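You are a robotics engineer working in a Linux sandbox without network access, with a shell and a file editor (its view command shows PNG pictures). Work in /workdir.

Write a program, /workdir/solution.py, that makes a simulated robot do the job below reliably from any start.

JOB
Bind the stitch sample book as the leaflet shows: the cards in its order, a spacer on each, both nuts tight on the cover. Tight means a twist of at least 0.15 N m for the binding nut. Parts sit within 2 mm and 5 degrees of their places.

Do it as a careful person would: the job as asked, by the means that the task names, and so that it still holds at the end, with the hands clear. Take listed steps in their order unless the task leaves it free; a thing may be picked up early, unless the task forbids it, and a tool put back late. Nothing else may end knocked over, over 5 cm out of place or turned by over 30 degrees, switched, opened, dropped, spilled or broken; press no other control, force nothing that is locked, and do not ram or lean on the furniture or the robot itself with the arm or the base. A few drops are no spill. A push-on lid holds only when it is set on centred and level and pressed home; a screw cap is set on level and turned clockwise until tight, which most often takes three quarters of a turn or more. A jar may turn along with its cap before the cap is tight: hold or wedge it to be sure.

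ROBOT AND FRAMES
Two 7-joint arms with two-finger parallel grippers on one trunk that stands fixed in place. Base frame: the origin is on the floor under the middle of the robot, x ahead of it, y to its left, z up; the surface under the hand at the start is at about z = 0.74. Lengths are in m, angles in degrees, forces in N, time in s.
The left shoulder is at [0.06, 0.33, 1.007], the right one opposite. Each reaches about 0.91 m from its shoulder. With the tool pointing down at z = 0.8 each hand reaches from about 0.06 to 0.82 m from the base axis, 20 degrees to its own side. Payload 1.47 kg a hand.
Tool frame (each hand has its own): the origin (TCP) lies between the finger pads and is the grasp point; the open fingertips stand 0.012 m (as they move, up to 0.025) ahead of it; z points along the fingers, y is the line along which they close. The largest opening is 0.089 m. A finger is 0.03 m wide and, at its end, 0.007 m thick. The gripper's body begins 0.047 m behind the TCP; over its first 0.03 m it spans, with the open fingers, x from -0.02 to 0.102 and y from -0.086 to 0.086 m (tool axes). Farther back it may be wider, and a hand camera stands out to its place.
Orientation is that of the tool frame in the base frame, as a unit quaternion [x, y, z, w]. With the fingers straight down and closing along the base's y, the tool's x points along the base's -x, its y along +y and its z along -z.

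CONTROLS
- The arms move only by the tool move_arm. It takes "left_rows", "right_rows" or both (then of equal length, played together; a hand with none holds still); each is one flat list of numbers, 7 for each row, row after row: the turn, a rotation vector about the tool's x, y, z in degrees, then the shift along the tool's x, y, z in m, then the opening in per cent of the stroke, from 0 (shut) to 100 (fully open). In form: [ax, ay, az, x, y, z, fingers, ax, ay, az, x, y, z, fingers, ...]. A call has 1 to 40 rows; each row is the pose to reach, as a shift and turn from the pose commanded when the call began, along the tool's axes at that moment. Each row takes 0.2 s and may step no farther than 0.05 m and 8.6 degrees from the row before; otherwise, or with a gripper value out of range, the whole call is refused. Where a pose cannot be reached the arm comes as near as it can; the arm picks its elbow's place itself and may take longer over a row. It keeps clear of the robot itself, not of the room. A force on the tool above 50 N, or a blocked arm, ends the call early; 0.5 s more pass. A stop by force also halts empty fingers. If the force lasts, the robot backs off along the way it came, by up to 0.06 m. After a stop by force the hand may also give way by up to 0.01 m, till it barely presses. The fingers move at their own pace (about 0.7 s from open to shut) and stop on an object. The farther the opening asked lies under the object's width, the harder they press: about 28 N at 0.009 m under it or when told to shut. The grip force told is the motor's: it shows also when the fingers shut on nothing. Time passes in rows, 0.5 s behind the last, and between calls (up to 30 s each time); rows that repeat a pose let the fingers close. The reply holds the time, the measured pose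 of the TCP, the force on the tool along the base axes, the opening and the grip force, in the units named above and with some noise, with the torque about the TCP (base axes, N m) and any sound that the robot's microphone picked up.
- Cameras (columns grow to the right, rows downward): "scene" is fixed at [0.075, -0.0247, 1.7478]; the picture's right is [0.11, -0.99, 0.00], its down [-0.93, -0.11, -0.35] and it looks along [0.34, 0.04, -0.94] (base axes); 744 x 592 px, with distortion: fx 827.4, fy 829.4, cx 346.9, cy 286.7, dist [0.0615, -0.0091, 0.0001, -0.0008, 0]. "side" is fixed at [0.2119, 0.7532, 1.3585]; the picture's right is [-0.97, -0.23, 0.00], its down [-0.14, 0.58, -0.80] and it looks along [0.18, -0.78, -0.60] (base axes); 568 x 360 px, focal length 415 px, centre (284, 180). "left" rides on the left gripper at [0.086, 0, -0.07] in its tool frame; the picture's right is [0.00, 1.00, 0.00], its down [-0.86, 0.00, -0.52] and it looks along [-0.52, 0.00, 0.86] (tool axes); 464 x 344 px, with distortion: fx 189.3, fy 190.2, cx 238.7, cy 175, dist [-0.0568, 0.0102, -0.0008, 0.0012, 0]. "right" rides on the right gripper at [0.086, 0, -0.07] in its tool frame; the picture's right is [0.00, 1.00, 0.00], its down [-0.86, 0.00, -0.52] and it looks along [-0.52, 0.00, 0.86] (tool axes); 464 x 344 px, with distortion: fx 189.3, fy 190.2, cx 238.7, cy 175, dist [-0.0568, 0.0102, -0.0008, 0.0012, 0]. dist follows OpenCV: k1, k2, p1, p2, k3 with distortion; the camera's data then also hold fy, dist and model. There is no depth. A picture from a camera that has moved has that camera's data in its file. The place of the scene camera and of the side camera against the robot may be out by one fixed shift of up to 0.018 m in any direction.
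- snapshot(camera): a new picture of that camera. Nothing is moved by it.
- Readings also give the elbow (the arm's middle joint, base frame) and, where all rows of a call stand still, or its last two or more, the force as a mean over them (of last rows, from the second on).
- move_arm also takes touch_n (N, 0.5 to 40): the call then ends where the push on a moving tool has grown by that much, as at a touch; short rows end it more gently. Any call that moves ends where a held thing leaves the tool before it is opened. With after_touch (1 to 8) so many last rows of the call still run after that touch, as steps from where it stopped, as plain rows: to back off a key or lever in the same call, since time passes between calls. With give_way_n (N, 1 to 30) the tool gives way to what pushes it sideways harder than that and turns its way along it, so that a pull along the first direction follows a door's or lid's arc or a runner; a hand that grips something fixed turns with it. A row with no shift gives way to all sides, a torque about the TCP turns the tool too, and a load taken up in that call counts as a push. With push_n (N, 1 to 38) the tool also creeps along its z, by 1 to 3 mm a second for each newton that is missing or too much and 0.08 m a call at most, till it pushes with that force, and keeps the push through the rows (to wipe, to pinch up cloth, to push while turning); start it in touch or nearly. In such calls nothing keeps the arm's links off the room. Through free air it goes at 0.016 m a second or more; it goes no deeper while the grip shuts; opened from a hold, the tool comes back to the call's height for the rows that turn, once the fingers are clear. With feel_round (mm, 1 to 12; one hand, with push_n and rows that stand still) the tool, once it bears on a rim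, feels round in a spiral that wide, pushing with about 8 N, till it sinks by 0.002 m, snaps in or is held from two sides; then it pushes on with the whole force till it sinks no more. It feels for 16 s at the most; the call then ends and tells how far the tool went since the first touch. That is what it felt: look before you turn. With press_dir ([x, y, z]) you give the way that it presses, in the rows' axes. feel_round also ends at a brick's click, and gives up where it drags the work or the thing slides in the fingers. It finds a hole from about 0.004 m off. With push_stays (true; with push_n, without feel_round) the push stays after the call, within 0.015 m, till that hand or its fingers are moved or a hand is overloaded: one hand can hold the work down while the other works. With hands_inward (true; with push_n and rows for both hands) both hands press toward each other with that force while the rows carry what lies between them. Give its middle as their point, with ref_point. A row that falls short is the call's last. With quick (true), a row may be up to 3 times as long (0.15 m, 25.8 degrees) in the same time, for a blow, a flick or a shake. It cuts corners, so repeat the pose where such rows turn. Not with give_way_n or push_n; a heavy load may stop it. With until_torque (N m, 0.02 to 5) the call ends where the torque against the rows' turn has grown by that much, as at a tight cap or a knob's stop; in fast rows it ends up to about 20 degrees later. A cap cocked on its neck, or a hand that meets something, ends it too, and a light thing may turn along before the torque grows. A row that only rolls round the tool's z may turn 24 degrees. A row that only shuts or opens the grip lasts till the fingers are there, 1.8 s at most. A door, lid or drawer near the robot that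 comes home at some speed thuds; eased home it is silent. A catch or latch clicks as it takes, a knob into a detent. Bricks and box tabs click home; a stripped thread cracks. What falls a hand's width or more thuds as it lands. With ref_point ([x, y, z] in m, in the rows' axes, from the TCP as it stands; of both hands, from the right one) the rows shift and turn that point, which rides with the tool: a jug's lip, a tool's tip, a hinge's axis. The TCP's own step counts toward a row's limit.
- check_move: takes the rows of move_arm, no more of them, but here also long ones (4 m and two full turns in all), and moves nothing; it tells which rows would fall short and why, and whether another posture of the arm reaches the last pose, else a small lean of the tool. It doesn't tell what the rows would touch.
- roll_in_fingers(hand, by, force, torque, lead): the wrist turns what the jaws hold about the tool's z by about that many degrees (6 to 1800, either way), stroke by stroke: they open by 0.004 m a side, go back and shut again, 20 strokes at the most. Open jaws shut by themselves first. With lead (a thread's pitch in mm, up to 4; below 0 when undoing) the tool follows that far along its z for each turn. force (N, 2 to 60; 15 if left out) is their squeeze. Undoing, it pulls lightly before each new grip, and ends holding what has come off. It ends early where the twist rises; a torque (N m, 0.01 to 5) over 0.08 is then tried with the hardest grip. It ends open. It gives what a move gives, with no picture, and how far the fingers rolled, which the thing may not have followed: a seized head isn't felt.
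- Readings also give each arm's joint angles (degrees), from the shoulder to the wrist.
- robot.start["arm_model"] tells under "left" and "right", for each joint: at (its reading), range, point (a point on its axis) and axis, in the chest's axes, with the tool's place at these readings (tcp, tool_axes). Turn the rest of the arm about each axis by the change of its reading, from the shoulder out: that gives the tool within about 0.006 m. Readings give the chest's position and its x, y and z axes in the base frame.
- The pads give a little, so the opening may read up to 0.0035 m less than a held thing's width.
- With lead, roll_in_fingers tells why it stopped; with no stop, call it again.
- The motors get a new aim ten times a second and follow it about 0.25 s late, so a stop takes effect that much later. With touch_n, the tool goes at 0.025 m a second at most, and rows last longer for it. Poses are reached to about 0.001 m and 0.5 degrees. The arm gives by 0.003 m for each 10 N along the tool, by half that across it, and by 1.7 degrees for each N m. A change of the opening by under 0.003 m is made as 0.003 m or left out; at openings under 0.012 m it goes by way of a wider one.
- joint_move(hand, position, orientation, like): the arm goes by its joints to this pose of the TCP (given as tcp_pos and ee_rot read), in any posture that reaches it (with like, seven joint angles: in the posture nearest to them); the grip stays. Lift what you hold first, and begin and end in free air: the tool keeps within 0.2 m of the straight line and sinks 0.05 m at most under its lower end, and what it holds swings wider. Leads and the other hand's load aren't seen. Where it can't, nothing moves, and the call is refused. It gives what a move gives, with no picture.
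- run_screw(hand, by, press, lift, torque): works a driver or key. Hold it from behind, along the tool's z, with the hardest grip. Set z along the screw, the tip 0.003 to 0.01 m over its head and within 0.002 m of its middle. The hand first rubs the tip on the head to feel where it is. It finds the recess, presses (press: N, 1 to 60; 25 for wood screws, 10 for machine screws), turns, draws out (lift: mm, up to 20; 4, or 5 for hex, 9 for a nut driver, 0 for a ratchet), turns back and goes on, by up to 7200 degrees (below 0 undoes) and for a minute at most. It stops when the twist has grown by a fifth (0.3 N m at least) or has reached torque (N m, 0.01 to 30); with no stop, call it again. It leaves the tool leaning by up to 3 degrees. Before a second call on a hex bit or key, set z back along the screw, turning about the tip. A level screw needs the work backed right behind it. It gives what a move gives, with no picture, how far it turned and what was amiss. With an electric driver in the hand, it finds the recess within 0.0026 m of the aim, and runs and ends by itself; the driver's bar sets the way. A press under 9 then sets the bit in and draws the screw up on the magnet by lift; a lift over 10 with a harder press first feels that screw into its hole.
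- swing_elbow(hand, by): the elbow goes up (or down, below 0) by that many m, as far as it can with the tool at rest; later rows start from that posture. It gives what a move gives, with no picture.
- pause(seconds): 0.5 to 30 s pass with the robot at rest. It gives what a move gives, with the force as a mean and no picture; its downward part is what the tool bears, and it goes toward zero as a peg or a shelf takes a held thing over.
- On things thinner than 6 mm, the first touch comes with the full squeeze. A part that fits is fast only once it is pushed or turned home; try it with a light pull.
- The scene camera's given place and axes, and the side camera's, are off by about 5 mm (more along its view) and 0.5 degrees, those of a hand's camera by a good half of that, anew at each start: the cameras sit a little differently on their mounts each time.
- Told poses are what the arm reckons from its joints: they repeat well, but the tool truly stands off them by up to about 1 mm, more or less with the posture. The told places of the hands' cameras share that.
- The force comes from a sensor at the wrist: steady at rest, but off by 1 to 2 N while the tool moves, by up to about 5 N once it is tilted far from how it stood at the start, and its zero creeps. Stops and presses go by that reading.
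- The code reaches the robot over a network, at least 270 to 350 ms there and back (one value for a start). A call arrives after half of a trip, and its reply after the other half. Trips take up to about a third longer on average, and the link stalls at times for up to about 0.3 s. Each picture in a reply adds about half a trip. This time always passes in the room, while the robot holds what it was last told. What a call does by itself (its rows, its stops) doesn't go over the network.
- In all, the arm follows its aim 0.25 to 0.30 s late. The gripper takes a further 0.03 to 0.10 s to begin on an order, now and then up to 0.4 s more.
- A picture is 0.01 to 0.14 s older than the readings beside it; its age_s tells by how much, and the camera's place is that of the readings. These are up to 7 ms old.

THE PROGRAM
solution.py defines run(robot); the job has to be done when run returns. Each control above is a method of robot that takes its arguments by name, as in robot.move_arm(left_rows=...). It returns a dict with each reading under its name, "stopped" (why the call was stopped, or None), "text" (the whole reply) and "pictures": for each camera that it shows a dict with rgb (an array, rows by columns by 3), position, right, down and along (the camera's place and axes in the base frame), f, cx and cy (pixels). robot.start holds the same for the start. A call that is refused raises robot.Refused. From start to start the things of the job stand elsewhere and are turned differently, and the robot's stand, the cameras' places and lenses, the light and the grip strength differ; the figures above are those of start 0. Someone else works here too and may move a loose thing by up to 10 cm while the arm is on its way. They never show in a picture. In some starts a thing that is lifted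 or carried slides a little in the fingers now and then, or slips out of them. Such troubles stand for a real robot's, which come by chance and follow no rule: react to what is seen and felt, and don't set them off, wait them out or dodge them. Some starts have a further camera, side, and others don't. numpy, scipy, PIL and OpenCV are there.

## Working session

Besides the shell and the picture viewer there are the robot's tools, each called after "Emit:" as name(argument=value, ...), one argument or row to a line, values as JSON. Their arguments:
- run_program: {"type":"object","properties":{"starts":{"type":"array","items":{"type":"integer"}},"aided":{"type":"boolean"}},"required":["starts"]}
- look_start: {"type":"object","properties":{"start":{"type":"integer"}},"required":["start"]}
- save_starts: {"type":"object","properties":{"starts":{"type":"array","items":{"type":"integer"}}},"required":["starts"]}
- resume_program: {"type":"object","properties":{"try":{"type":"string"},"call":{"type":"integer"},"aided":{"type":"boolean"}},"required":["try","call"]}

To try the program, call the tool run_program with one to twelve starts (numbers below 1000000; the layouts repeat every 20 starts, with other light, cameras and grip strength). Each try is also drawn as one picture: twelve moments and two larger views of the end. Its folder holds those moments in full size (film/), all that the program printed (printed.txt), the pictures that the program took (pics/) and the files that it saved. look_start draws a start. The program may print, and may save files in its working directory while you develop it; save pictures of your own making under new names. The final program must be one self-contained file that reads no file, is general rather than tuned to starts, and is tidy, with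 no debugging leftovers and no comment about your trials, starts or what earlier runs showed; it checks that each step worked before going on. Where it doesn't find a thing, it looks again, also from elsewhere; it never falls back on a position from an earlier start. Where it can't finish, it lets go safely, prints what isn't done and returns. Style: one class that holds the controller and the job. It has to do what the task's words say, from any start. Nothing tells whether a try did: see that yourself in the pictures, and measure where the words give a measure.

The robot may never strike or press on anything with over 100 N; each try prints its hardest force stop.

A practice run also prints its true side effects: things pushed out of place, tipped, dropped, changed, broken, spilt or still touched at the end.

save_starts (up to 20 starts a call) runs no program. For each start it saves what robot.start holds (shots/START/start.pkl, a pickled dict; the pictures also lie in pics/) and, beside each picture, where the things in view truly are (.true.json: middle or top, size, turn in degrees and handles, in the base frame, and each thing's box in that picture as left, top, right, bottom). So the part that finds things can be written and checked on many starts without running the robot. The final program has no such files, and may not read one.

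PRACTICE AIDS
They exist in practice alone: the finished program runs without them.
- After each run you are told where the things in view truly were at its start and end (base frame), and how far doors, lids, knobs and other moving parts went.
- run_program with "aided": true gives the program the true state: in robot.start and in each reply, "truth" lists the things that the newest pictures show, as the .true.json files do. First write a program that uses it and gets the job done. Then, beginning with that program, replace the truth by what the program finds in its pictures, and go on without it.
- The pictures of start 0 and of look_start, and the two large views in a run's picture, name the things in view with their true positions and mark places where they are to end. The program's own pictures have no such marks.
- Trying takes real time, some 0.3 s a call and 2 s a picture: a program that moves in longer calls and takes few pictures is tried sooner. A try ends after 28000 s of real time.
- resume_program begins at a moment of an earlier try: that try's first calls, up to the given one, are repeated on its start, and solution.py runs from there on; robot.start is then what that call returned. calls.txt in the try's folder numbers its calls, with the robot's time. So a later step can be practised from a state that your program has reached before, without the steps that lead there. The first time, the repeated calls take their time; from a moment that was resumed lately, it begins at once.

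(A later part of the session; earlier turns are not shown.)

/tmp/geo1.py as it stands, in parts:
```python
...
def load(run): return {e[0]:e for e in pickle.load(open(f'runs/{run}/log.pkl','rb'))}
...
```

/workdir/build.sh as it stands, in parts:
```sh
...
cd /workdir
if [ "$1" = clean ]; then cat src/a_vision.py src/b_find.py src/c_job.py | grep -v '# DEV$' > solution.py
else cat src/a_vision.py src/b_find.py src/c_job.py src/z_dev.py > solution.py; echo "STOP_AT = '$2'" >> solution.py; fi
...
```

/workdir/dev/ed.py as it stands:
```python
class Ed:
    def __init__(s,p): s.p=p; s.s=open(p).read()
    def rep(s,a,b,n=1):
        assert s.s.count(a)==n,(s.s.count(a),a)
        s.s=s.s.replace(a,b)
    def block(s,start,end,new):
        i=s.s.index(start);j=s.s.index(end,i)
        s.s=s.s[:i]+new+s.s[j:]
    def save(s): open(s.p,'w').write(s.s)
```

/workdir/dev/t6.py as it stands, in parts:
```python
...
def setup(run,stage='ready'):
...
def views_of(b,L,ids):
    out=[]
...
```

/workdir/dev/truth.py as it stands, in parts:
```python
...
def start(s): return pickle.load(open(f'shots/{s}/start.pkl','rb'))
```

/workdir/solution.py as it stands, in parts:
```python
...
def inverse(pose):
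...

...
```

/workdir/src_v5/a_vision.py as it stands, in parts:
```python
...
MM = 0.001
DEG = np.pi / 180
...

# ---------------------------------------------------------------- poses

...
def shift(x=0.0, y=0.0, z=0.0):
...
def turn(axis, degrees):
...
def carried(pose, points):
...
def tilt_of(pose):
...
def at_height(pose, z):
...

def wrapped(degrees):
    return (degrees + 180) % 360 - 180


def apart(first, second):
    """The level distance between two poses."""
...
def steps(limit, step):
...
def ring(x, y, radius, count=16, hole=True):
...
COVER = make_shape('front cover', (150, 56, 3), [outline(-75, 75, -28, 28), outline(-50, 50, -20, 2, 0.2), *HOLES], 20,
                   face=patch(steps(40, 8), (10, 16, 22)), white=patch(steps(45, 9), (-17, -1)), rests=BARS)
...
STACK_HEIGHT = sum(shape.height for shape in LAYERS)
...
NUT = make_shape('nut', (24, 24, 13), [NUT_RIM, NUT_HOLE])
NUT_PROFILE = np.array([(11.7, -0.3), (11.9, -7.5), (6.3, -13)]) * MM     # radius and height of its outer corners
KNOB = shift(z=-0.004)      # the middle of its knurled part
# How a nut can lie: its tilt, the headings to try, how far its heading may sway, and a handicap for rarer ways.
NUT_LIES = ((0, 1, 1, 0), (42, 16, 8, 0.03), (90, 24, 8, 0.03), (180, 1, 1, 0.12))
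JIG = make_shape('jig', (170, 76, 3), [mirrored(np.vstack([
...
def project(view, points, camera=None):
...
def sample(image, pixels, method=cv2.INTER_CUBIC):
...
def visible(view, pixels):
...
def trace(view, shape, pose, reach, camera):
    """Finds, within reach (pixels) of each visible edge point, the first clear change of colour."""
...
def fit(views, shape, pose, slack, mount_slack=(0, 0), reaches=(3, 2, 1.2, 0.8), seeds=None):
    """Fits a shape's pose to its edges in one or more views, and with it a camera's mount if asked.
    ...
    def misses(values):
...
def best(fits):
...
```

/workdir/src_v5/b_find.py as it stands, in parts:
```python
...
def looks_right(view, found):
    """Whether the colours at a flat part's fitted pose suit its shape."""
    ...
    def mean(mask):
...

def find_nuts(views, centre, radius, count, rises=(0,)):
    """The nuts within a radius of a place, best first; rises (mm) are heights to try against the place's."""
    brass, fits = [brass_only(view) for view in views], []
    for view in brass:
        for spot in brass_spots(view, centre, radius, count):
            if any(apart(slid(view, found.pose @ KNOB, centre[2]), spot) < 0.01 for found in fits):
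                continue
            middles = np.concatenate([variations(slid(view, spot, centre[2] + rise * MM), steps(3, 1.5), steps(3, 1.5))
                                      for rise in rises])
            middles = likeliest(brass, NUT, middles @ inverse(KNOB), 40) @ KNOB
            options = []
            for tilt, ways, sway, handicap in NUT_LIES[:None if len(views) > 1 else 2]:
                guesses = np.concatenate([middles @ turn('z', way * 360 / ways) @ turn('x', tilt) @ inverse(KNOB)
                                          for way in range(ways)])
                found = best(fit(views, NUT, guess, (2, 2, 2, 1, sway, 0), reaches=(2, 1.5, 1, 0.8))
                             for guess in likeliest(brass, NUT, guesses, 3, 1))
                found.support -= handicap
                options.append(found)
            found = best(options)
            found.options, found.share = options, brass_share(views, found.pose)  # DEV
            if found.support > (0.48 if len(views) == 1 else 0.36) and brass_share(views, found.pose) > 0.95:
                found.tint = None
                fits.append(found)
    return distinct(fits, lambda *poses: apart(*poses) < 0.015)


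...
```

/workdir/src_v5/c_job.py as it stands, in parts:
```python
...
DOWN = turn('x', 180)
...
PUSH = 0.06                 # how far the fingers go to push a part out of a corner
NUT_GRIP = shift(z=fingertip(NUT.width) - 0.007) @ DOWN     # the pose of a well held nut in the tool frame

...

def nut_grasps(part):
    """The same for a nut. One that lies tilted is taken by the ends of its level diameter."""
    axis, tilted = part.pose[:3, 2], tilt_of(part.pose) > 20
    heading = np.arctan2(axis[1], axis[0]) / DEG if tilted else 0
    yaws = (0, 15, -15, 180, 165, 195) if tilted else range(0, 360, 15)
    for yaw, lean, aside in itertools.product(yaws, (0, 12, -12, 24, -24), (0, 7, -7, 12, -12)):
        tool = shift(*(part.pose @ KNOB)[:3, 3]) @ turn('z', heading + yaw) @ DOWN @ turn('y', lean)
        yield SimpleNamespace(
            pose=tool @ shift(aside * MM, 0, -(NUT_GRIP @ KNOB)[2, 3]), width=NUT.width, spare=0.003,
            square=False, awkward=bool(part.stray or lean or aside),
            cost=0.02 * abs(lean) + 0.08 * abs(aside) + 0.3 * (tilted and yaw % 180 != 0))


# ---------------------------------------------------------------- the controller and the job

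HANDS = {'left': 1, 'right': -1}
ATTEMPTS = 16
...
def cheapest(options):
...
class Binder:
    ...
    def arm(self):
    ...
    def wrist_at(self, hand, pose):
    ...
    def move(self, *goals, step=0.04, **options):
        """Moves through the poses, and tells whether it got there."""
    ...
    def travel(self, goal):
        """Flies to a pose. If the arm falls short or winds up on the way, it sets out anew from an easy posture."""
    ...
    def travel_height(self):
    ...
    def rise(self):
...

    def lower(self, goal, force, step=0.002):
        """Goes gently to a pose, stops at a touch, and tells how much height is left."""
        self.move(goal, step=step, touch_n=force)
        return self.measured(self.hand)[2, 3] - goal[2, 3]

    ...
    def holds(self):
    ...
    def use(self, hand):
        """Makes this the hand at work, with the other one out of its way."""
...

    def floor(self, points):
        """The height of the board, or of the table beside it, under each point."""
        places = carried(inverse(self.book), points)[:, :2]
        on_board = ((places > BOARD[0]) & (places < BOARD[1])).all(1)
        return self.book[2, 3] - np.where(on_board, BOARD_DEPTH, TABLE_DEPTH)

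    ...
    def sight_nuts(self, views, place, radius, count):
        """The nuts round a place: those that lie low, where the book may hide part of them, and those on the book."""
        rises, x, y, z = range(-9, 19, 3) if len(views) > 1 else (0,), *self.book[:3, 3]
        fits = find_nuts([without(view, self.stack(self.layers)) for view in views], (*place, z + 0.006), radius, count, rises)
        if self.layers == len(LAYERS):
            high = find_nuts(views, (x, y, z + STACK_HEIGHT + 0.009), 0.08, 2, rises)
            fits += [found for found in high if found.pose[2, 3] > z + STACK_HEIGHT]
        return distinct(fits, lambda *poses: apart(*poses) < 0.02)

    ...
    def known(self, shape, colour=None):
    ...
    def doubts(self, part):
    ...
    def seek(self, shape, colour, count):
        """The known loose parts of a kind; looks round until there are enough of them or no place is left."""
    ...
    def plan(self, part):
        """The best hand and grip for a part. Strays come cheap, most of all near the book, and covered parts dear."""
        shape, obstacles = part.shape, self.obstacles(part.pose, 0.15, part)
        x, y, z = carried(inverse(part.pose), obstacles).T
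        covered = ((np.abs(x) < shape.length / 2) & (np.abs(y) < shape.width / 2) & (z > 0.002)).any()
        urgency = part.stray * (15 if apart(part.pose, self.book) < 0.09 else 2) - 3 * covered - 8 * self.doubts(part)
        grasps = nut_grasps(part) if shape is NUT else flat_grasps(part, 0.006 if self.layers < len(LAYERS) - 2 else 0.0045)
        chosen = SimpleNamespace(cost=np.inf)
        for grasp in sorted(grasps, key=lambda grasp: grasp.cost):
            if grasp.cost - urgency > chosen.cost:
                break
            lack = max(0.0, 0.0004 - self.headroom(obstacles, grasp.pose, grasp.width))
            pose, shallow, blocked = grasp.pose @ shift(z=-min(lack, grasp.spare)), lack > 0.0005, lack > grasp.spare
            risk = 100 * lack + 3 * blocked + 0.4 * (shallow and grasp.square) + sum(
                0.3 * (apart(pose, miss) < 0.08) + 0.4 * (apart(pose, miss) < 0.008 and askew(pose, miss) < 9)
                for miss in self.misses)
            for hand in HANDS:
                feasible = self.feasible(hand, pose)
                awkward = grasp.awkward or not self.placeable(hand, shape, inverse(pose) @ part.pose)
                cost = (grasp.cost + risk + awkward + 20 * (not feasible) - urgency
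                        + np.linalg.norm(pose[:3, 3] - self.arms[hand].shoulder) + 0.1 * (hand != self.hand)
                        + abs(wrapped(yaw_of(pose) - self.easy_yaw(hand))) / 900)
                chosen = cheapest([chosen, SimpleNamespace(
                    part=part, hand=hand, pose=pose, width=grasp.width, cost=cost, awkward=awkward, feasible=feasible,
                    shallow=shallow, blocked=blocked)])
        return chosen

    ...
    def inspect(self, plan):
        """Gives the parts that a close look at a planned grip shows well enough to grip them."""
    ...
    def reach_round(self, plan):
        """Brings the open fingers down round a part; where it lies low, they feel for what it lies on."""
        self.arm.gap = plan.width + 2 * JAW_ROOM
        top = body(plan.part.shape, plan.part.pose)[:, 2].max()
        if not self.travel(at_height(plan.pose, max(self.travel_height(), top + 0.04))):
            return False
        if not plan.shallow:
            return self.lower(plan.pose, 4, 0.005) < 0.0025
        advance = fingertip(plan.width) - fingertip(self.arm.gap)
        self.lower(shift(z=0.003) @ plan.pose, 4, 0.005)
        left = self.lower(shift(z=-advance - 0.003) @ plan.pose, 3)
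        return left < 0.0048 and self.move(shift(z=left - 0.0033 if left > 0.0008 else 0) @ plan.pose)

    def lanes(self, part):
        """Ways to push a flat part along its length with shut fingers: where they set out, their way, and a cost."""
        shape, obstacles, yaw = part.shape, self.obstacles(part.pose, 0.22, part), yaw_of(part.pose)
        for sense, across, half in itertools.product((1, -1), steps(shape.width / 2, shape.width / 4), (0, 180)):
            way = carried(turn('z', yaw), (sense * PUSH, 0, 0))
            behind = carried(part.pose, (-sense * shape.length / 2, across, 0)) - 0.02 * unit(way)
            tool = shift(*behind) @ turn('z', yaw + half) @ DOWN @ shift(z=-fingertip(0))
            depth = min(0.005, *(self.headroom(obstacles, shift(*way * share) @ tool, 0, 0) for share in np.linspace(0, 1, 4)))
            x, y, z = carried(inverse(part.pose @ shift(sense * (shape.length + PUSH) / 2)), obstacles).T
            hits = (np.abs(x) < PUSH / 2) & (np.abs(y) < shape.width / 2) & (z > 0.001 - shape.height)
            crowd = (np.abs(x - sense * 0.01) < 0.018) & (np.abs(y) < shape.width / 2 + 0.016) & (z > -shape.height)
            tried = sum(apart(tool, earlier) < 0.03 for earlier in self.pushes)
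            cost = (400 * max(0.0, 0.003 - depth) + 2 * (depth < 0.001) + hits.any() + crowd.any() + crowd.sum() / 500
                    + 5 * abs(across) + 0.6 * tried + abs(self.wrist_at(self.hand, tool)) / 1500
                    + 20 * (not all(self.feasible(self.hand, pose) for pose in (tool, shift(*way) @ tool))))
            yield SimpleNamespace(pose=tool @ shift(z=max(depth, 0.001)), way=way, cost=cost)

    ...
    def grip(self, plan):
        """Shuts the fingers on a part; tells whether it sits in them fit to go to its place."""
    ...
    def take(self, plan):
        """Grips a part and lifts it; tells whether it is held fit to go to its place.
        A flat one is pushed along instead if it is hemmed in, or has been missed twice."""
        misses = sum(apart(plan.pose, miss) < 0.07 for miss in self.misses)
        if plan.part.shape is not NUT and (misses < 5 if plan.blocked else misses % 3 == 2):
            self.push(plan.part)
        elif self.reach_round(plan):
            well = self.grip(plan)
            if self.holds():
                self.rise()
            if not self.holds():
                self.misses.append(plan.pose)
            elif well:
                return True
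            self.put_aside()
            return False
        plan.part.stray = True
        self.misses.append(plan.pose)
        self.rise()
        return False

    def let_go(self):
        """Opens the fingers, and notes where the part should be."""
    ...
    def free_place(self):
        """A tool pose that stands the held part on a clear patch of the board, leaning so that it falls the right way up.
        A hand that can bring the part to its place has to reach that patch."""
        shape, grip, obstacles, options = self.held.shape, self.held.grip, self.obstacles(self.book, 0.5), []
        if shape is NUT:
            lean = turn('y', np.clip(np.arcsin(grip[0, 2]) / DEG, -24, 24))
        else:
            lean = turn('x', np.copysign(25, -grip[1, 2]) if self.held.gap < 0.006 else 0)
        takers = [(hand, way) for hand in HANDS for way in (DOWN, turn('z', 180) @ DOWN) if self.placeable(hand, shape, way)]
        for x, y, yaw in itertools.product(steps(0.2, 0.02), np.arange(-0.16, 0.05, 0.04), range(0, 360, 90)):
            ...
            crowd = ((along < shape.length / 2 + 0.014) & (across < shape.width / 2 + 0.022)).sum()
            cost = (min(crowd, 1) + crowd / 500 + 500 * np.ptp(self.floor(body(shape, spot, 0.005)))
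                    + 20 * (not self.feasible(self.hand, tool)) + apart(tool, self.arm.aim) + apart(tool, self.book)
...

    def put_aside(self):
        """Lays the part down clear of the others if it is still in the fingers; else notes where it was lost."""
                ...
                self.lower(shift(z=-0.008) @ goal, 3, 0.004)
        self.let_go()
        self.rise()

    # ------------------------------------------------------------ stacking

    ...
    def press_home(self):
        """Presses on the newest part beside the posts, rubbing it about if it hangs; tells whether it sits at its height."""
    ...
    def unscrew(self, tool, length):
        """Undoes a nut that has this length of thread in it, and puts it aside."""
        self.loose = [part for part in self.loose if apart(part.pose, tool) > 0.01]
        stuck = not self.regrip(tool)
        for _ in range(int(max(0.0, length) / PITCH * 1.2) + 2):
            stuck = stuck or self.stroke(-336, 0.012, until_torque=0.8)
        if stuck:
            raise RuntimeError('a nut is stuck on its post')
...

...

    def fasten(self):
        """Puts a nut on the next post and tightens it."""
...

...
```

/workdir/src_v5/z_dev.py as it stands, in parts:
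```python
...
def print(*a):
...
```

```bash
cd /workdir; cat > /tmp/e1.py <<'EOF'
import sys; sys.path.insert(0,'dev')
from ed import Ed
e=Ed('src/a_vision.py')
e.rep("(180, 1, 1, 0.12))","(180, 1, 1, 0.03))")
e.rep("KNOB = shift(z=-0.004)","NUT_FACE = np.vstack([ring(0, 0, radius, 24)[:, :3] for radius in (4.5, 6, 7.5, 9)])\nKNOB = shift(z=-0.004)")
e.save()
e=Ed('src/b_find.py')
e.rep('''def find_nuts(views''','''def flat_topped(views, pose):
    """Whether the shading runs evenly over a level nut's top, as it doesn't over the cone of its underside."""
    x, y, _ = NUT_FACE.T
    terms, roughness = np.column_stack([np.ones_like(x), x, y, x * x, x * y, y * y]), []
    for view in views:
        pixels = project(view, carried(pose, NUT_FACE))
        if visible(view, pixels).all():
            light = np.log(np.maximum(sample(view.rgb, pixels), 0).mean(1) + 4)
            roughness.append(np.std(light - terms @ np.linalg.lstsq(terms, light, rcond=None)[0]))
    return np.median(roughness or [0]) < 0.07


def find_nuts(views''')
e.rep('''            found = best(options)
            found.options''','''            if len(views) > 1:
                options.pop(-1 if flat_topped(views, options[0].pose) else 0)
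            found = best(options)
            found.options''')
e.save()
e=Ed('src/c_job.py')
e.rep('''NUT_GRIP = shift''','''LEAN = 24                   # how far the tool may lean at the board with its camera down,
STEEP_LEAN = 60             # and with its camera up
NUT_GRIP = shift''')
e.block('def nut_grasps','# ------------------------------','''def nut_grasps(part):
    """The same for a nut. One that lies tilted is taken by the ends of its level diameter,
    one that lies upside down with the lean that leaves most room for turning it over."""
    axis, tilted = part.pose[:3, 2], tilt_of(part.pose) > 20
    heading = np.arctan2(axis[1], axis[0]) / DEG if tilted else 0
    yaws = (0, 15, -15, 180, 165, 195) if tilted else range(0, 360, 15)
    for yaw, lean, aside in itertools.product(yaws, steps(LEAN, LEAN / 2), (0, 7, -7, 12, -12)):
        tool = shift(*(part.pose @ KNOB)[:3, 3]) @ turn('z', heading + yaw) @ DOWN @ turn('y', lean)
        cost = 0.08 * abs(aside) + 0.3 * (tilted and yaw % 180 != 0)
        yield SimpleNamespace(
            pose=tool @ shift(aside * MM, 0, -(NUT_GRIP @ KNOB)[2, 3]), width=NUT.width, spare=0.003,
            square=False, awkward=bool(part.stray or lean or aside),
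            cost=cost + (0.12 * (lean + LEAN) if axis[2] < -0.9 else 0.02 * abs(lean)))


''')
e.rep('''    def lower(self, goal''','''    def withdraw(self):
        """Rises back along the tool's own axis, the way that it came in."""
        self.move(backed(self.arm.aim, max(self.travel_height(), self.arm.aim[2, 3])), step=0.015)

    def lower(self, goal''')
e.rep("self.travel(at_height(plan.pose, max(self.travel_height(), top + 0.04)))","self.travel(backed(plan.pose, max(self.travel_height(), top + 0.04)))")
e.rep('''            if self.holds():
                self.rise()
            if not self.holds():
                self.misses''','''            if self.holds():
                self.withdraw()
            if not self.holds():
                self.misses''')
e.rep('''        self.misses.append(plan.pose)
        self.rise()
        return False''','''        self.misses.append(plan.pose)
        self.withdraw()
        return False''')
e.rep('''        self.let_go()
        self.rise()

    # ------------------------------------------------------------ stacking''','''        self.let_go()
        self.withdraw()

    # ------------------------------------------------------------ stacking''')
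e.rep('''            lean = turn('y', np.clip(np.arcsin(grip[0, 2]) / DEG, -24, 24))''','''            upright = np.arctan2(grip[0, 2], -grip[2, 2]) / DEG
            lean = turn('y', STEEP_LEAN if 120 < upright < 170 else np.clip(upright, -LEAN, LEAN))''')
e.rep('''            cost = (min(crowd, 1) + crowd / 500 + 500''','''            rear, shoulder = tool @ shift(z=-0.1), shift(*self.arm.shoulder)
            cost = (min(crowd, 1) + crowd / 500 + 500''')
e.rep('''                    + abs(self.wrist_at(self.hand, tool)) / 1500
                    + 3 * (not any''','''                    + abs(self.wrist_at(self.hand, tool)) / 1500 + 5 * max(0.0, apart(rear, shoulder) - apart(tool, shoulder))
                    + 40 * max(0.0, apart(tool, self.book) - apart(rear, self.book))
                    + 3 * (not any''')
e.rep('''        urgency = part.stray * (15 if apart(part.pose, self.book) < 0.09 else 2) - 3 * covered - 8 * self.doubts(part)''',
'''        in_the_way = apart(part.pose, self.book) < 0.09 and (shape is not NUT or part.pose[2, 3] > self.book[2, 3] + STACK_HEIGHT)
        urgency = part.stray * (15 if in_the_way else 2 * (shape is not NUT)) - 3 * covered - 8 * self.doubts(part)''')
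e.save()
e=Ed('src/a_vision.py')
e.rep('''def wrapped(degrees)''','''def backed(pose, z):
    """The pose moved along its own z to a height."""
    return pose @ shift(z=(z - pose[2, 3]) / pose[2, 2])


def wrapped(degrees)''')
e.save()
EOF
python3 /tmp/e1.py; ./build.sh dev ''; python3 - <<'EOF'
import pickle,numpy as np
r=pickle.load(open('/workdir/shots/0/start.pkl','rb'))
m=r['arm_model']['right'];print(m['range'],m['at']);print(np.round(m['point'],3),m['tcp'])
EOF
cat > dev/u3.py <<'EOF'
exec(open('dev/t6.py').read())
import re,glob
for d in sorted(glob.glob('runs/02[34]_*')):
    run=d.split('/')[1]
    try: b,L=setup(run,'stacked')
    except Exception as e: continue
    pic=None;out=[]
    for line in open(d+'/trace.txt'):
        m=re.search(r'PIC (\d+)',line)
        if m: pic=int(m.group(1))
        if line.startswith('post ') and len(out)<5:
            v=views_of(b,L,[pic])[0]
            seat=b.seat(10)
            f=fit([v],COVER,seat,(2,2,1,0,0,1))
            out.append('p%d:%s %.2f'%(pic,looks_right(v,SimpleNamespace(shape=COVER,pose=seat)),f.support))
    print(run,' '.join(out))
EOF
python3 dev/u3.py
```

```text
1935 solution.py
[[-175.0, 175.0], [-116.0, 118.0], [-175.0, 175.0], [-3.0, 181.0], [-175.0, 175.0], [-95.0, 178.0], [-175.0, 175.0]] [-58.45, 38.24, 85.56, 97.68, -38.68, 81.11, -147.21]
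[[ 0.06  -0.33   0.   ]
 [ 0.06  -0.33   0.   ]
 [ 0.155 -0.485  0.23 ]
 [ 0.201 -0.46   0.228]
 [ 0.52  -0.312  0.235]
 [ 0.52  -0.312  0.235]
 [ 0.584 -0.271  0.138]] [0.5839, -0.2705, -0.0114]
023_start0 p91:True 0.70 p108:True 0.85
023_start10 p78:True 0.80 p92:True 0.71
023_start11 p62:True 0.74 p73:True 0.72 p97:True 0.74
023_start12 p102:True 0.75 p107:True 0.70
023_start15 p98:True 0.79 p103:True 0.78
023_start18 p119:True 0.73
023_start2 p73:True 0.78
023_start7 p71:True 0.78 p83:True 0.73 p92:True 0.72
024_start1 p75:True 0.81 p84:True 0.79
024_start13 p113:True 0.74 p118:True 0.71
024_start14 p82:True 0.72 p87:True 0.78
024_start16 p77:True 0.70 p82:True 0.76
024_start17 p75:True 0.76 p80:True 0.69
024_start18 p76:True 0.64 p87:True 0.76
024_start19 p60:True 0.71 p65:True 0.72
024_start2 p90:True 0.79 p118:True 0.76 p119:True 0.79 p120:True 0.74 p121:True 0.67
024_start3 p74:True 0.57 p79:True 0.75
024_start4 p67:False 0.41 p102:False 0.53 p103:False 0.53
024_start5 p83:True 0.80 p94:True 0.65
024_start9 p62:True 0.74 p70:True 0.78
```

```bash
cd /workdir; cat > /tmp/e2.py <<'EOF'
import sys; sys.path.insert(0,'dev')
from ed import Ed
e=Ed('src/c_job.py')
e.rep('''    def fasten(self):''','''    def check_cover(self):
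        """Feels whether the cover still sits in its place, and lays it on anew if it doesn't."""
        self.layers -= 1
        if self.press_home():
            self.layers += 1
        else:
            self.lay(None)

    def fasten(self):''')
e.rep('''                self.loose = [part for part in self.loose if apart(part.pose, tool) > 0.01]
                return
        raise RuntimeError('a nut would not''','''                self.loose = [part for part in self.loose if apart(part.pose, tool) > 0.01]
                return
            if plan and not self.fastened and apart(plan.pose, self.book) < 0.115 and not self.on_book(plan.part):
                self.check_cover()
        raise RuntimeError('a nut would not''')
e.rep('''        in_the_way = apart(part.pose, self.book) < 0.09 and (shape is not NUT or part.pose[2, 3] > self.book[2, 3] + STACK_HEIGHT)''',
'''        in_the_way = apart(part.pose, self.book) < 0.09 and (shape is not NUT or self.on_book(part))''')
e.rep('''    def floor(self, points):''','''    def on_book(self, nut):
        return nut.pose[2, 3] > self.book[2, 3] + STACK_HEIGHT

    def floor(self, points):''')
e.rep('''            high = find_nuts(views, (x, y, z + STACK_HEIGHT + 0.009), 0.08, 2, rises)
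            fits += [found for found in high if found.pose[2, 3] > z + STACK_HEIGHT]''','''            fits += filter(self.on_book, find_nuts(views, (x, y, z + STACK_HEIGHT + 0.009), 0.08, 2, rises))''')
e.save()
EOF
python3 /tmp/e2.py; cat > exp/f1.py <<'EOF'


class Flipper(Binder):
    def upend(self, which):
        for n in range(6):
            plan = cheapest(map(self.plan, [p for p in self.known(NUT) if apart(p.pose, which) < 0.15]))
            self.use(plan.hand)
            fits = self.inspect(plan)
            if not fits:
                return
            part = fits[0]
            which = part.pose
            print('EXP upend', n, 'zz %.2f' % part.pose[2, 2], 't%.0f' % self.readings['clock'])
            if part.pose[2, 2] < -0.9:
                return
            part.pose = part.pose @ KNOB @ turn('x', 180) @ inverse(KNOB)
            part.stray = True
            if tilt_of(part.pose) < 20:
                plan = self.plan(part)
            else:
                real = nut_grasps
                def picky(p):
                    for g in real(p):
                        grip = inverse(g.pose) @ p.pose
                        g.cost += 0.1 * abs(np.arctan2(grip[0, 2], -grip[2, 2]) / DEG - 60)
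                        yield g
                globals()['nut_grasps'] = picky
                plan = self.plan(part)
                globals()['nut_grasps'] = real
            self.use(plan.hand)
            if self.reach_round(plan):
                self.grip(plan)
                self.withdraw()
                if tilt_of(part.pose) >= 20:
                    self.held.grip = self.held.grip @ KNOB @ inverse(self.held.grip @ KNOB) @ self.held.grip @ KNOB @ inverse(KNOB)
                    globals()['LEAN'] = 60
                self.put_aside()
                globals()['LEAN'] = 24
                which = self.loose[-1].pose
            else:
                self.withdraw()

    def lay(self, colour):
        pass

    def fasten(self):
        nuts = sorted(self.seek(NUT, None, 2), key=lambda p: p.pose[1, 3])
        for first in nuts[:2]:
            others = [p for p in self.loose if p.shape is NUT and p is not first]
            self.loose = [p for p in self.loose if p.shape is not NUT] + [first]
            self.upend(first.pose)
            which = self.loose[-1].pose
            for n in range(8):
                near = [p for p in self.known(NUT) if apart(p.pose, which) < 0.15]
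                if not near:
                    print('EXP lost')
                    break
                plan = cheapest(map(self.plan, near))
                self.use(plan.hand)
                fits = self.inspect(plan)
                if not fits:
                    print('EXP not seen')
                    break
                plan = self.plan(fits[0])
                print('EXP recover', n, plan.hand, 'zz %.2f' % fits[0].pose[2, 2], np.round(fits[0].pose[:3, 3], 3), 't%.0f' % self.readings['clock'], 'A' * bool(plan.awkward) + 'S' * bool(plan.shallow) + 'B' * bool(plan.blocked))
                if not plan.awkward:
                    break
                self.use(plan.hand)
                self.take(plan)
                which = self.loose[-1].pose
            self.loose = [p for p in self.loose if p.shape is not NUT] + others
        raise RuntimeError('experiment over')

make = Flipper
EOF
./build.sh dev ''; cat exp/f1.py >> solution.py; python3 -m py_compile solution.py
```

```text
1947 solution.py
```

Emit:
run_program(
  starts=[0,2,7,13],
)

```text
start 0: the program ran to its end; ended at 433 s after 181 calls; force stops 0; side effects: none; picture: runs/025_start0/film.png
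truly, at the start (base frame, m): sample card middle [0.348, -0.275, 0.758], turned -90.0 degrees; spacer strip middle [0.38, 0.12, 0.756], turned 0.0 degrees; sample card middle [0.548, 0.295, 0.758], turned -90.0 degrees; spacer strip middle [0.38, 0.065, 0.756], turned 0.0 degrees; sample card middle [0.548, -0.275, 0.758], turned -90.0 degrees; spacer strip middle [0.38, 0.01, 0.756], turned 0.0 degrees; sample card middle [0.348, 0.295, 0.758], turned -90.0 degrees; spacer strip middle [0.38, -0.045, 0.756], turned 0.0 degrees; sample card middle [0.448, 0.295, 0.758], turned -90.0 degrees; spacer strip middle [0.38, -0.1, 0.756], turned 0.0 degrees; front cover middle [0.448, -0.275, 0.756], turned -90.0 degrees; binding nut middle [0.604, 0.235, 0.752], turned -105.0 degrees; binding nut middle [0.335, -0.134, 0.752], turned -99.0 degrees; book parts board middle [0.448, 0.01, 0.747], turned -90.0 degrees; sample book leaflet middle [0.747, -0.022, 0.873], turned -90.0 degrees; back cover middle [0.523, 0.01, 0.768], turned -90.0 degrees
truly, at the end (base frame, m): sample card middle [0.348, -0.275, 0.758], turned -90.0 degrees; spacer strip middle [0.38, 0.12, 0.756], turned 0.0 degrees; sample card middle [0.548, 0.295, 0.758], turned -90.0 degrees; spacer strip middle [0.38, 0.065, 0.756], turned 0.0 degrees; sample card middle [0.548, -0.275, 0.758], turned -90.0 degrees; spacer strip middle [0.38, 0.01, 0.756], turned 0.0 degrees; sample card middle [0.348, 0.295, 0.758], turned -90.0 degrees; spacer strip middle [0.38, -0.045, 0.756], turned 0.0 degrees; sample card middle [0.448, 0.295, 0.758], turned -90.0 degrees; spacer strip middle [0.38, -0.1, 0.756], turned 0.0 degrees; front cover middle [0.448, -0.275, 0.756], turned -90.0 degrees; binding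 nut middle [0.519, 0.147, 0.752], turned -106.0 degrees; binding nut middle [0.524, -0.122, 0.752], turned -23.0 degrees
EXP upend 0 zz 1.00 t93
EXP upend 1 zz -0.00 t137
EXP upend 2 zz -1.00 t180
EXP recover 0 right zz -1.00 [ 0.53 -0.11  0.75] t189 AS
EXP recover 1 right zz 1.00 [ 0.52 -0.12  0.76] t243 
EXP upend 0 zz 1.00 t257
EXP upend 1 zz -0.00 t306
EXP upend 2 zz -1.00 t347
EXP recover 0 left zz 0.00 [0.56 0.13 0.75] t355 A
EXP recover 1 left zz -1.00 [0.53 0.13 0.75] t389 AS
EXP recover 2 left zz 1.00 [0.52 0.15 0.76] t426 
Stopped because experiment over. Not done: the first nut, the second nut, trying the first nut again.
wall 542.3983724117279 epoch 1798179879.7718956

start 2: the program ran to its end; ended at 294 s after 114 calls; force stops 0; side effects: none; picture: runs/025_start2/film.png
truly, at the start (base frame, m): sample card middle [0.398, -0.375, 0.758], turned -90.0 degrees; spacer strip middle [0.43, 0.02, 0.756], turned 0.0 degrees; sample card middle [0.598, 0.195, 0.758], turned -90.0 degrees; spacer strip middle [0.43, -0.035, 0.756], turned 0.0 degrees; sample card middle [0.598, -0.375, 0.758], turned -90.0 degrees; spacer strip middle [0.43, -0.09, 0.756], turned 0.0 degrees; sample card middle [0.398, 0.195, 0.758], turned -90.0 degrees; spacer strip middle [0.43, -0.145, 0.756], turned 0.0 degrees; sample card middle [0.498, 0.195, 0.758], turned -90.0 degrees; spacer strip middle [0.43, -0.2, 0.756], turned 0.0 degrees; front cover middle [0.498, -0.375, 0.756], turned -90.0 degrees; binding nut middle [0.665, 0.117, 0.749], turned 150.0 degrees; binding nut middle [0.398, -0.257, 0.752], turned 63.0 degrees; book parts board middle [0.498, -0.09, 0.747], turned -90.0 degrees; back cover middle [0.573, -0.09, 0.768],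 turned -90.0 degrees; sample book leaflet middle [0.821, -0.174, 0.873], turned -91.0 degrees
truly, at the end (base frame, m): sample card middle [0.398, -0.375, 0.758], turned -90.0 degrees; spacer strip middle [0.43, 0.02, 0.756], turned 0.0 degrees; sample card middle [0.598, 0.195, 0.758], turned -90.0 degrees; spacer strip middle [0.43, -0.035, 0.756], turned 0.0 degrees; sample card middle [0.598, -0.375, 0.758], turned -90.0 degrees; spacer strip middle [0.43, -0.09, 0.756], turned 0.0 degrees; sample card middle [0.398, 0.195, 0.758], turned -90.0 degrees; spacer strip middle [0.43, -0.145, 0.756], turned 0.0 degrees; sample card middle [0.498, 0.195, 0.758], turned -90.0 degrees; spacer strip middle [0.43, -0.2, 0.756], turned 0.0 degrees; front cover middle [0.498, -0.375, 0.756], turned -90.0 degrees; binding nut middle [0.665, 0.117, 0.749], turned 150.0 degrees; binding nut middle [0.573, -0.225, 0.752], turned 165.0 degrees; book parts board middle [0.498, -0.09, 0.747], turned -90.0 degrees
EXP lost
EXP upend 0 zz 1.00 t135
EXP upend 1 zz -0.00 t181
EXP upend 2 zz -1.00 t238
EXP recover 0 right zz -1.00 [ 0.57 -0.21  0.75] t247 AS
EXP recover 1 right zz 1.00 [ 0.57 -0.22  0.76] t285 
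Stopped because experiment over. Not done: the first nut, the second nut, trying the first nut again.
wall 382.5811514854431 epoch 1798179882.165826

start 7: the program ran to its end; ended at 259 s after 97 calls; force stops 0; side effects: none; picture: runs/025_start7/film.png
truly, at the start (base frame, m): sample card middle [0.398, -0.325, 0.758], turned -90.0 degrees; spacer strip middle [0.43, 0.07, 0.756], turned 0.0 degrees; sample card middle [0.598, 0.245, 0.758], turned -90.0 degrees; spacer strip middle [0.43, 0.015, 0.756], turned 0.0 degrees; sample card middle [0.598, -0.325, 0.758], turned -90.0 degrees; spacer strip middle [0.43, -0.04, 0.756], turned 0.0 degrees; sample card middle [0.398, 0.245, 0.758], turned -90.0 degrees; spacer strip middle [0.43, -0.095, 0.756], turned 0.0 degrees; sample card middle [0.498, 0.245, 0.758], turned -90.0 degrees; spacer strip middle [0.43, -0.15, 0.756], turned 0.0 degrees; front cover middle [0.498, -0.325, 0.756], turned -90.0 degrees; binding nut middle [0.638, 0.103, 0.752], turned 37.0 degrees; binding nut middle [0.646, -0.213, 0.752], turned 67.0 degrees; book parts board middle [0.498, -0.04, 0.747], turned -90.0 degrees; back cover middle [0.573, -0.04, 0.768], turned -90.0 degrees
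truly, at the end (base frame, m): sample card middle [0.398, -0.325, 0.758], turned -90.0 degrees; spacer strip middle [0.43, 0.07, 0.756], turned 0.0 degrees; sample card middle [0.598, 0.245, 0.758], turned -90.0 degrees; spacer strip middle [0.43, 0.015, 0.756], turned 0.0 degrees; sample card middle [0.598, -0.325, 0.758], turned -90.0 degrees; spacer strip middle [0.43, -0.04, 0.756], turned 0.0 degrees; sample card middle [0.398, 0.245, 0.758], turned -90.0 degrees; spacer strip middle [0.43, -0.095, 0.756], turned 0.0 degrees; sample card middle [0.498, 0.245, 0.758], turned -90.0 degrees; spacer strip middle [0.43, -0.15, 0.756], turned 0.0 degrees; front cover middle [0.498, -0.325, 0.756], turned -90.0 degrees; binding nut middle [0.638, 0.103, 0.752], turned 37.0 degrees; binding nut middle [0.613, -0.17, 0.752], turned 68.0 degrees
EXP lost
EXP upend 0 zz 1.00 t121
EXP upend 1 zz -1.00 t150
EXP recover 0 right zz -1.00 [ 0.61 -0.17  0.75] t161 AS
EXP recover 1 right zz -0.00 [ 0.62 -0.16  0.76] t205 A
EXP recover 2 right zz 1.00 [ 0.61 -0.17  0.76] t250 
Stopped because experiment over. Not done: the first nut, the second nut, trying the first nut again.
wall 329.70769023895264 epoch 1798179881.800849

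start 13: the program ran to its end; ended at 240 s after 96 calls; force stops 0; side effects: none; picture: runs/025_start13/film.png
truly, at the start (base frame, m): sample card middle [0.298, -0.225, 0.758], turned -90.0 degrees; spacer strip middle [0.33, 0.17, 0.756], turned 0.0 degrees; sample card middle [0.498, 0.345, 0.758], turned -90.0 degrees; spacer strip middle [0.33, 0.115, 0.756], turned 0.0 degrees; sample card middle [0.498, -0.225, 0.758], turned -90.0 degrees; spacer strip middle [0.33, 0.06, 0.756], turned 0.0 degrees; sample card middle [0.298, 0.345, 0.758], turned -90.0 degrees; spacer strip middle [0.33, 0.005, 0.756], turned 0.0 degrees; sample card middle [0.398, 0.345, 0.758], turned -90.0 degrees; spacer strip middle [0.33, -0.05, 0.756], turned 0.0 degrees; front cover middle [0.398, -0.225, 0.756], turned -90.0 degrees; binding nut middle [0.596, 0.272, 0.746], turned -10.0 degrees; binding nut middle [0.523, -0.104, 0.752], turned -172.0 degrees; back cover middle [0.473, 0.06, 0.768], turned -90.0 degrees; book parts board middle [0.398, 0.06, 0.747], turned -90.0 degrees; sample book leaflet middle [0.722, 0.018, 0.873], turned -88.0 degrees
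truly, at the end (base frame, m): sample card middle [0.298, -0.225, 0.758], turned -90.0 degrees; spacer strip middle [0.33, 0.17, 0.756], turned 0.0 degrees; sample card middle [0.498, 0.345, 0.758], turned -90.0 degrees; spacer strip middle [0.33, 0.115, 0.756], turned 0.0 degrees; sample card middle [0.498, -0.225, 0.758], turned -90.0 degrees; spacer strip middle [0.33, 0.06, 0.756], turned 0.0 degrees; sample card middle [0.298, 0.345, 0.758], turned -90.0 degrees; spacer strip middle [0.33, 0.005, 0.756], turned 0.0 degrees; sample card middle [0.398, 0.345, 0.758], turned -90.0 degrees; spacer strip middle [0.33, -0.05, 0.756], turned 0.0 degrees; front cover middle [0.398, -0.225, 0.756], turned -90.0 degrees; binding nut middle [0.596, 0.272, 0.746], turned -10.0 degrees; binding nut middle [0.444, -0.069, 0.752], turned 90.0 degrees; book parts board middle [0.398, 0.06, 0.747], turned -90.0 degrees; back cover middle [0.473, 0.06, 0.768], turned -90.0 degrees
EXP lost
EXP upend 0 zz 1.00 t103
EXP upend 1 zz -0.00 t143
EXP upend 2 zz -1.00 t180
EXP recover 0 right zz -1.00 [ 0.51 -0.06  0.75] t190 AS
EXP not seen
Stopped because experiment over. Not done: the first nut, the second nut, trying the first nut again.
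wall 305.69706320762634 epoch 1798179880.5148778
```

```bash
cd /workdir; awk '/STAGE stacked/{c=1} c' runs/025_start13/trace.txt | grep -v PIC | cut -c1-175 | tail -62; grep -c "ASTRAY" runs/025_*/trace.txt; grep -h "UNW" runs/025_*/trace.txt
```

```text
   #46 t128 w166 r n19 (0.4962 -0.06 0.7715) y-0 j5 e[0.0 0.3 0.1 | 0.18 0.00 -0.04] F(-0.1 0.3 1.2) Tz-0.06 g23.8/27 {'touch_n': 3}  stopped in row 19 (right hand): TOUCH 
   #47 t129 w169 r n2 (0.4962 -0.06 0.7714) y-0 j5 e[-0.1 0.3 0.1 | 0.18 -0.10 -0.04] F(0 0.5 0.3) Tz-0.06 g37.4/0    
   #48 t132 w172 r n11 (0.3841 -0.0597 0.8364) y-0 j-2 e[0.1 0.4 0.4 | 0.14 -0.08 -0.03] F(-0.1 0.5 0.2) Tz-0.07 g37.4/0    
   #49 t138 w178 r n21 (0.5189 -0.0962 0.8493) y90 j-34 e[-0.3 0.1 0.2 | -0.00 0.16 -0.16] F(0.2 0.1 -0.1) Tz-0.01 g88.9/0    
   #51 t140 w181 r n4 (0.4739 -0.1309 0.849) y90 j-36 e[-0.0 0.1 0.5 | -0.08 0.24 -0.16] F(0.4 -0.1 -0.1) Tz-0.02 g88.9/0    
   #53 t143 w184 r n5 (0.5633 -0.1314 0.8497) y90 j-40 e[-0.5 -0.5 -0.2 | 0.08 -0.24 -0.00] F(0.4 -0.1 -0.1) Tz-0.01 g88.9/0    
survey card 1 ()
survey front cover 1 ()
survey spacer 1 ()
survey nut 3 ((0.4 [510.1 -58.2 757.8 | 67.13 -72.65 -72.57] 90))
EXP upend 1 zz -0.00 t143
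   #55 t151 w195 r n16 (0.5306 -0.0598 0.8367) y-5 j48 e[-0.2 -0.1 -0.2 | 0.00 -0.06 0.20] F(0.6 0 -0.1) Tz-0.02 g37.4/0    
   #56 t154 w199 r n12 (0.5189 -0.0587 0.7795) y-5 j50 e[0.2 -0.2 -0.3 | 0.00 -0.06 0.20] F(0.5 0 -0.3) Tz-0.02 g37.4/0 {'touch_n': 4}   
   #57 t156 w202 r n2 (0.5188 -0.0587 0.7792) y-5 j50 e[0.2 -0.2 0.0 | 0.00 -0.06 0.20] F(0.8 -0.1 0.2) Tz-0.02 g22.2/21    
   #58 t158 w205 r n6 (0.5307 -0.0603 0.8365) y-5 j48 e[-0.1 0.5 -0.0 | 0.00 -0.05 0.16] F(0.6 -0.2 -0.2) Tz-0.03 g22.2/21    
aside [120.0 42.0 13.1 | -17.87 -0.19 0.07]
   #59 t161 w210 r n12 (0.4945 -0.0597 0.8363) y-0 j148 e[-0.0 0.1 0.3 | 0.22 0.16 0.12] F(-0.1 0.5 -0.2) Tz-0.07 g22.2/22    
   #60 t166 w218 r n19 (0.4946 -0.0595 0.7713) y-0 j154 e[0.2 -0.1 0.3 | 0.11 0.10 0.06] F(-0.2 0.5 0.9) Tz-0.10 g22.2/22 {'touch_n': 3}  stopped in row 19 (right hand): TOUCH
   #61 t167 w219 r n2 (0.4945 -0.0596 0.7712) y-0 j154 e[0.1 0.0 0.2 | 0.11 0.10 0.06] F(0 0.8 0.2) Tz-0.10 g38.2/0    
   #62 t170 w222 r n11 (0.3815 -0.0588 0.8361) y-0 j152 e[-0.2 -0.3 0.5 | 0.09 0.08 0.05] F(0.1 0.6 0) Tz-0.08 g38.2/0    
   #63 t175 w228 r n21 (0.5143 -0.0962 0.8495) y90 j104 e[-0.3 -0.1 -0.0 | 0.24 -0.24 0.08] F(0.3 0.2 -0.1) Tz-0.02 g88.9/0    
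   #65 t178 w230 r n4 (0.4691 -0.1303 0.8493) y90 j99 e[0.6 -0.3 0.2 | 0.08 -0.08 -0.00] F(0.4 0.3 -0.1) Tz-0.02 g88.9/0    
   #67 t180 w233 r n5 (0.5594 -0.1303 0.8499) y90 j98 e[0.6 0.0 -0.4 | 0.08 -0.08 -0.00] F(0.3 0.1 -0.2) Tz-0.02 g88.9/0    
survey card 1 ()
survey front cover 1 ()
survey spacer 1 ()
survey nut 3 ((0.64 [511.9 -57.8 747.9 | -179.98 0.00 0.06] 0))
EXP upend 2 zz -1.00 t180
   #69 t186 w241 r n4 (0.5121 -0.094 0.8494) y90 j101 e[-0.2 0.2 0.1 | 0.08 -0.08 -0.00] F(0.4 0.1 0) Tz-0.01 g88.9/0    
   #71 t188 w244 r n4 (0.4666 -0.129 0.8492) y90 j100 e[-0.2 -0.3 0.3 | 0.08 -0.08 -0.00] F(0.6 0.5 0.2) Tz-0.02 g88.9/0    
   #73 t190 w246 r n5 (0.5571 -0.1284 0.8498) y90 j98 e[0.4 0.2 -0.3 | 0.08 -0.08 -0.00] F(0.3 0.4 -0.1) Tz-0.02 g88.9/0    
survey card 1 ()
survey front cover 1 ()
survey spacer 1 ()
survey nut 3 ((0.6 [512.0 -57.9 747.5 | 179.89 0.00 0.20] 0))
EXP recover 0 right zz -1.00 [ 0.51 -0.06  0.75] t190 AS
   #75 t194 w254 r n5 (0.5291 -0.0661 0.8418) y90 j117 e[-37.3 17.2 10.8 | -0.20 9.13 0.21] F(0.2 0.1 -0.4) Tz-0.02 g37.4/0  ASTRAY  ['right hand out of reach, approached as f
   #76 t196 w256 r n5 (0.4997 -0.12 0.9403) y90 j104 e[-0.1 -0.3 -0.3 | 0.15 0.01 -0.10] F(0.5 0.4 -0.1) Tz-0.04 g37.4/0    
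UNWOUND (-24.9 67.1 99.5 97.1 -72.9 118.9 -16.8) None
   #78 t204 w265 r n6 (0.5112 -0.0276 0.836) y90 j-13 e[0.3 -0.7 0.4 | 0.27 -0.26 0.11] F(0.6 0.3 -0.1) Tz-0.04 g37.4/0    
   #79 t208 w268 r n13 (0.5118 -0.055 0.7785) y90 j-12 e[-0.2 -0.1 0.2 | 0.27 -0.26 0.11] F(0.7 0.4 0) Tz-0.05 g37.4/0 {'touch_n': 4}   
   #80 t210 w270 r n4 (0.5115 -0.0546 0.7744) y90 j-12 e[0.1 -0.4 -0.1 | 0.27 -0.26 0.11] F(0.3 0.3 0.6) Tz-0.03 g37.4/0 {'touch_n': 3}  stopped in row 4 (right hand): TOUCH 
   #81 t211 w272 r n3 (0.5116 -0.0547 0.7744) y90 j-12 e[0.3 -0.3 0.5 | 0.27 -0.26 0.11] F(0.4 0.4 0.4) Tz-0.03 g37.4/0    
   #82 t213 w273 r n2 (0.5113 -0.0545 0.7754) y90 j-12 e[0.0 -0.6 -0.6 | 0.22 -0.21 0.09] F(0.6 0.3 0.1) Tz-0.04 g11.7/0    
   #83 t214 w275 r n2 (0.5113 -0.0545 0.7754) y90 j-12 e[0.0 -0.5 -0.5 | 0.17 -0.16 0.07] F(0.7 0.3 0.1) Tz-0.05 g0.0/22    
   #84 t216 w277 r n2 (0.5113 -0.0545 0.7754) y90 j-12 e[0.0 -0.4 -0.4 | 0.14 -0.13 0.06] F(0.5 0.2 0.1) Tz-0.04 g37.8/0    
   #85 t218 w279 r n7 (0.5117 -0.027 0.8364) y90 j-14 e[0.1 -0.1 0.0 | -0.06 0.07 -0.00] F(0.8 0.1 -0.3) Tz-0.05 g37.8/0    
   #86 t220 w282 r n6 (0.5124 -0.0947 0.8496) y90 j-17 e[-0.7 0.0 -0.1 | 0.16 0.32 -0.16] F(0.3 0.1 -0.3) Tz-0.02 g88.9/0    
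   #87 t222 w284 r n5 (0.5001 -0.1202 0.9395) y90 j-19 e[-0.2 0.1 0.5 | 0.21 0.18 -0.13] F(0.3 0.1 -0.6) Tz-0.02 g88.9/0    
UNWOUND (-2.9 5.8 29.4 115.3 -3.4 59.8 -62.1) None
   #89 t227 w288 r n5 (0.5124 -0.0942 0.8488) y90 j-54 e[-0.2 0.0 0.7 | -0.08 0.41 0.32] F(0.3 0.2 0) Tz-0.02 g88.9/0    
   #91 t229 w292 r n4 (0.4677 -0.1291 0.8494) y90 j-60 e[-0.1 0.3 0.1 | -0.08 0.41 0.32] F(0.2 0.3 -0.1) Tz-0.02 g88.9/0    
   #93 t232 w295 r n5 (0.5574 -0.129 0.8495) y90 j-60 e[-0.0 0.0 -0.0 | -0.08 0.41 0.32] F(0.3 0.1 -0.1) Tz-0.02 g88.9/0    
survey card 1 ()
survey front cover 1 ()
survey spacer 1 ()
survey nut 3 ((0.52 [444.0 -68.0 748.5 | -179.80 -0.00 -0.23] 0))
EXP not seen
Stopped because experiment over. Not done: the first nut, the second nut, trying the first nut again.
   #95 t236 w303 r n2 (0.5573 -0.1289 0.8496) y90 j-60 e[0.1 -0.1 -0.1 | -0.06 0.32 0.26] F(0.2 0.1 -0.1) Tz-0.01 g88.9/0    
   #96 t240 w306 r n12 (0.3197 -0.3897 1.01) y90 j-105 e[0.3 -0.3 0.5 | -0.08 -0.08 0.16] F(0.3 0.2 -0.2) Tz-0.02 g88.9/0    
wall 305.69706320762634 epoch 1798179880.5148778
runs/025_start0/trace.txt:2
runs/025_start13/trace.txt:1
runs/025_start2/trace.txt:4
runs/025_start7/trace.txt:3
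UNWOUND (23.7 4.9 1.8 115.7 -0.2 59.4 25.7) None
UNWOUND (27.1 5.1 -1.8 115.5 0.4 59.7 -64.8) None
UNWOUND (-24.7 66.7 99.1 96.8 -72.5 118.8 -16.9) None
UNWOUND (17.2 4.9 8.5 115.8 -0.6 59.2 -64.1) None
UNWOUND (53.4 5.8 -28.8 115.4 3.3 59.7 -67) None
UNWOUND (125.2 31.3 -79.2 153.9 45.8 -24.9 9.9) None
UNWOUND (26.9 4.9 -1.4 115.8 0 59.3 25.3) None
UNWOUND (-24.9 67.1 99.5 97.1 -72.9 118.9 -16.8) None
UNWOUND (-2.9 5.8 29.4 115.3 -3.4 59.8 -62.1) None
UNWOUND (-4.7 5.6 31.2 115.8 -3.5 59.2 28.1) None
UNWOUND (17.7 1.8 3.5 121 13.9 53.5 -76.8) None
UNWOUND (71.1 10.1 -20 147.2 66.4 -44.7 -23) None
UNWOUND (-24.4 80.3 106.6 81.4 -63 123.7 52.5) None
UNWOUND (2.9 5.3 23.4 115.7 -2.6 59.4 27.7) None
```

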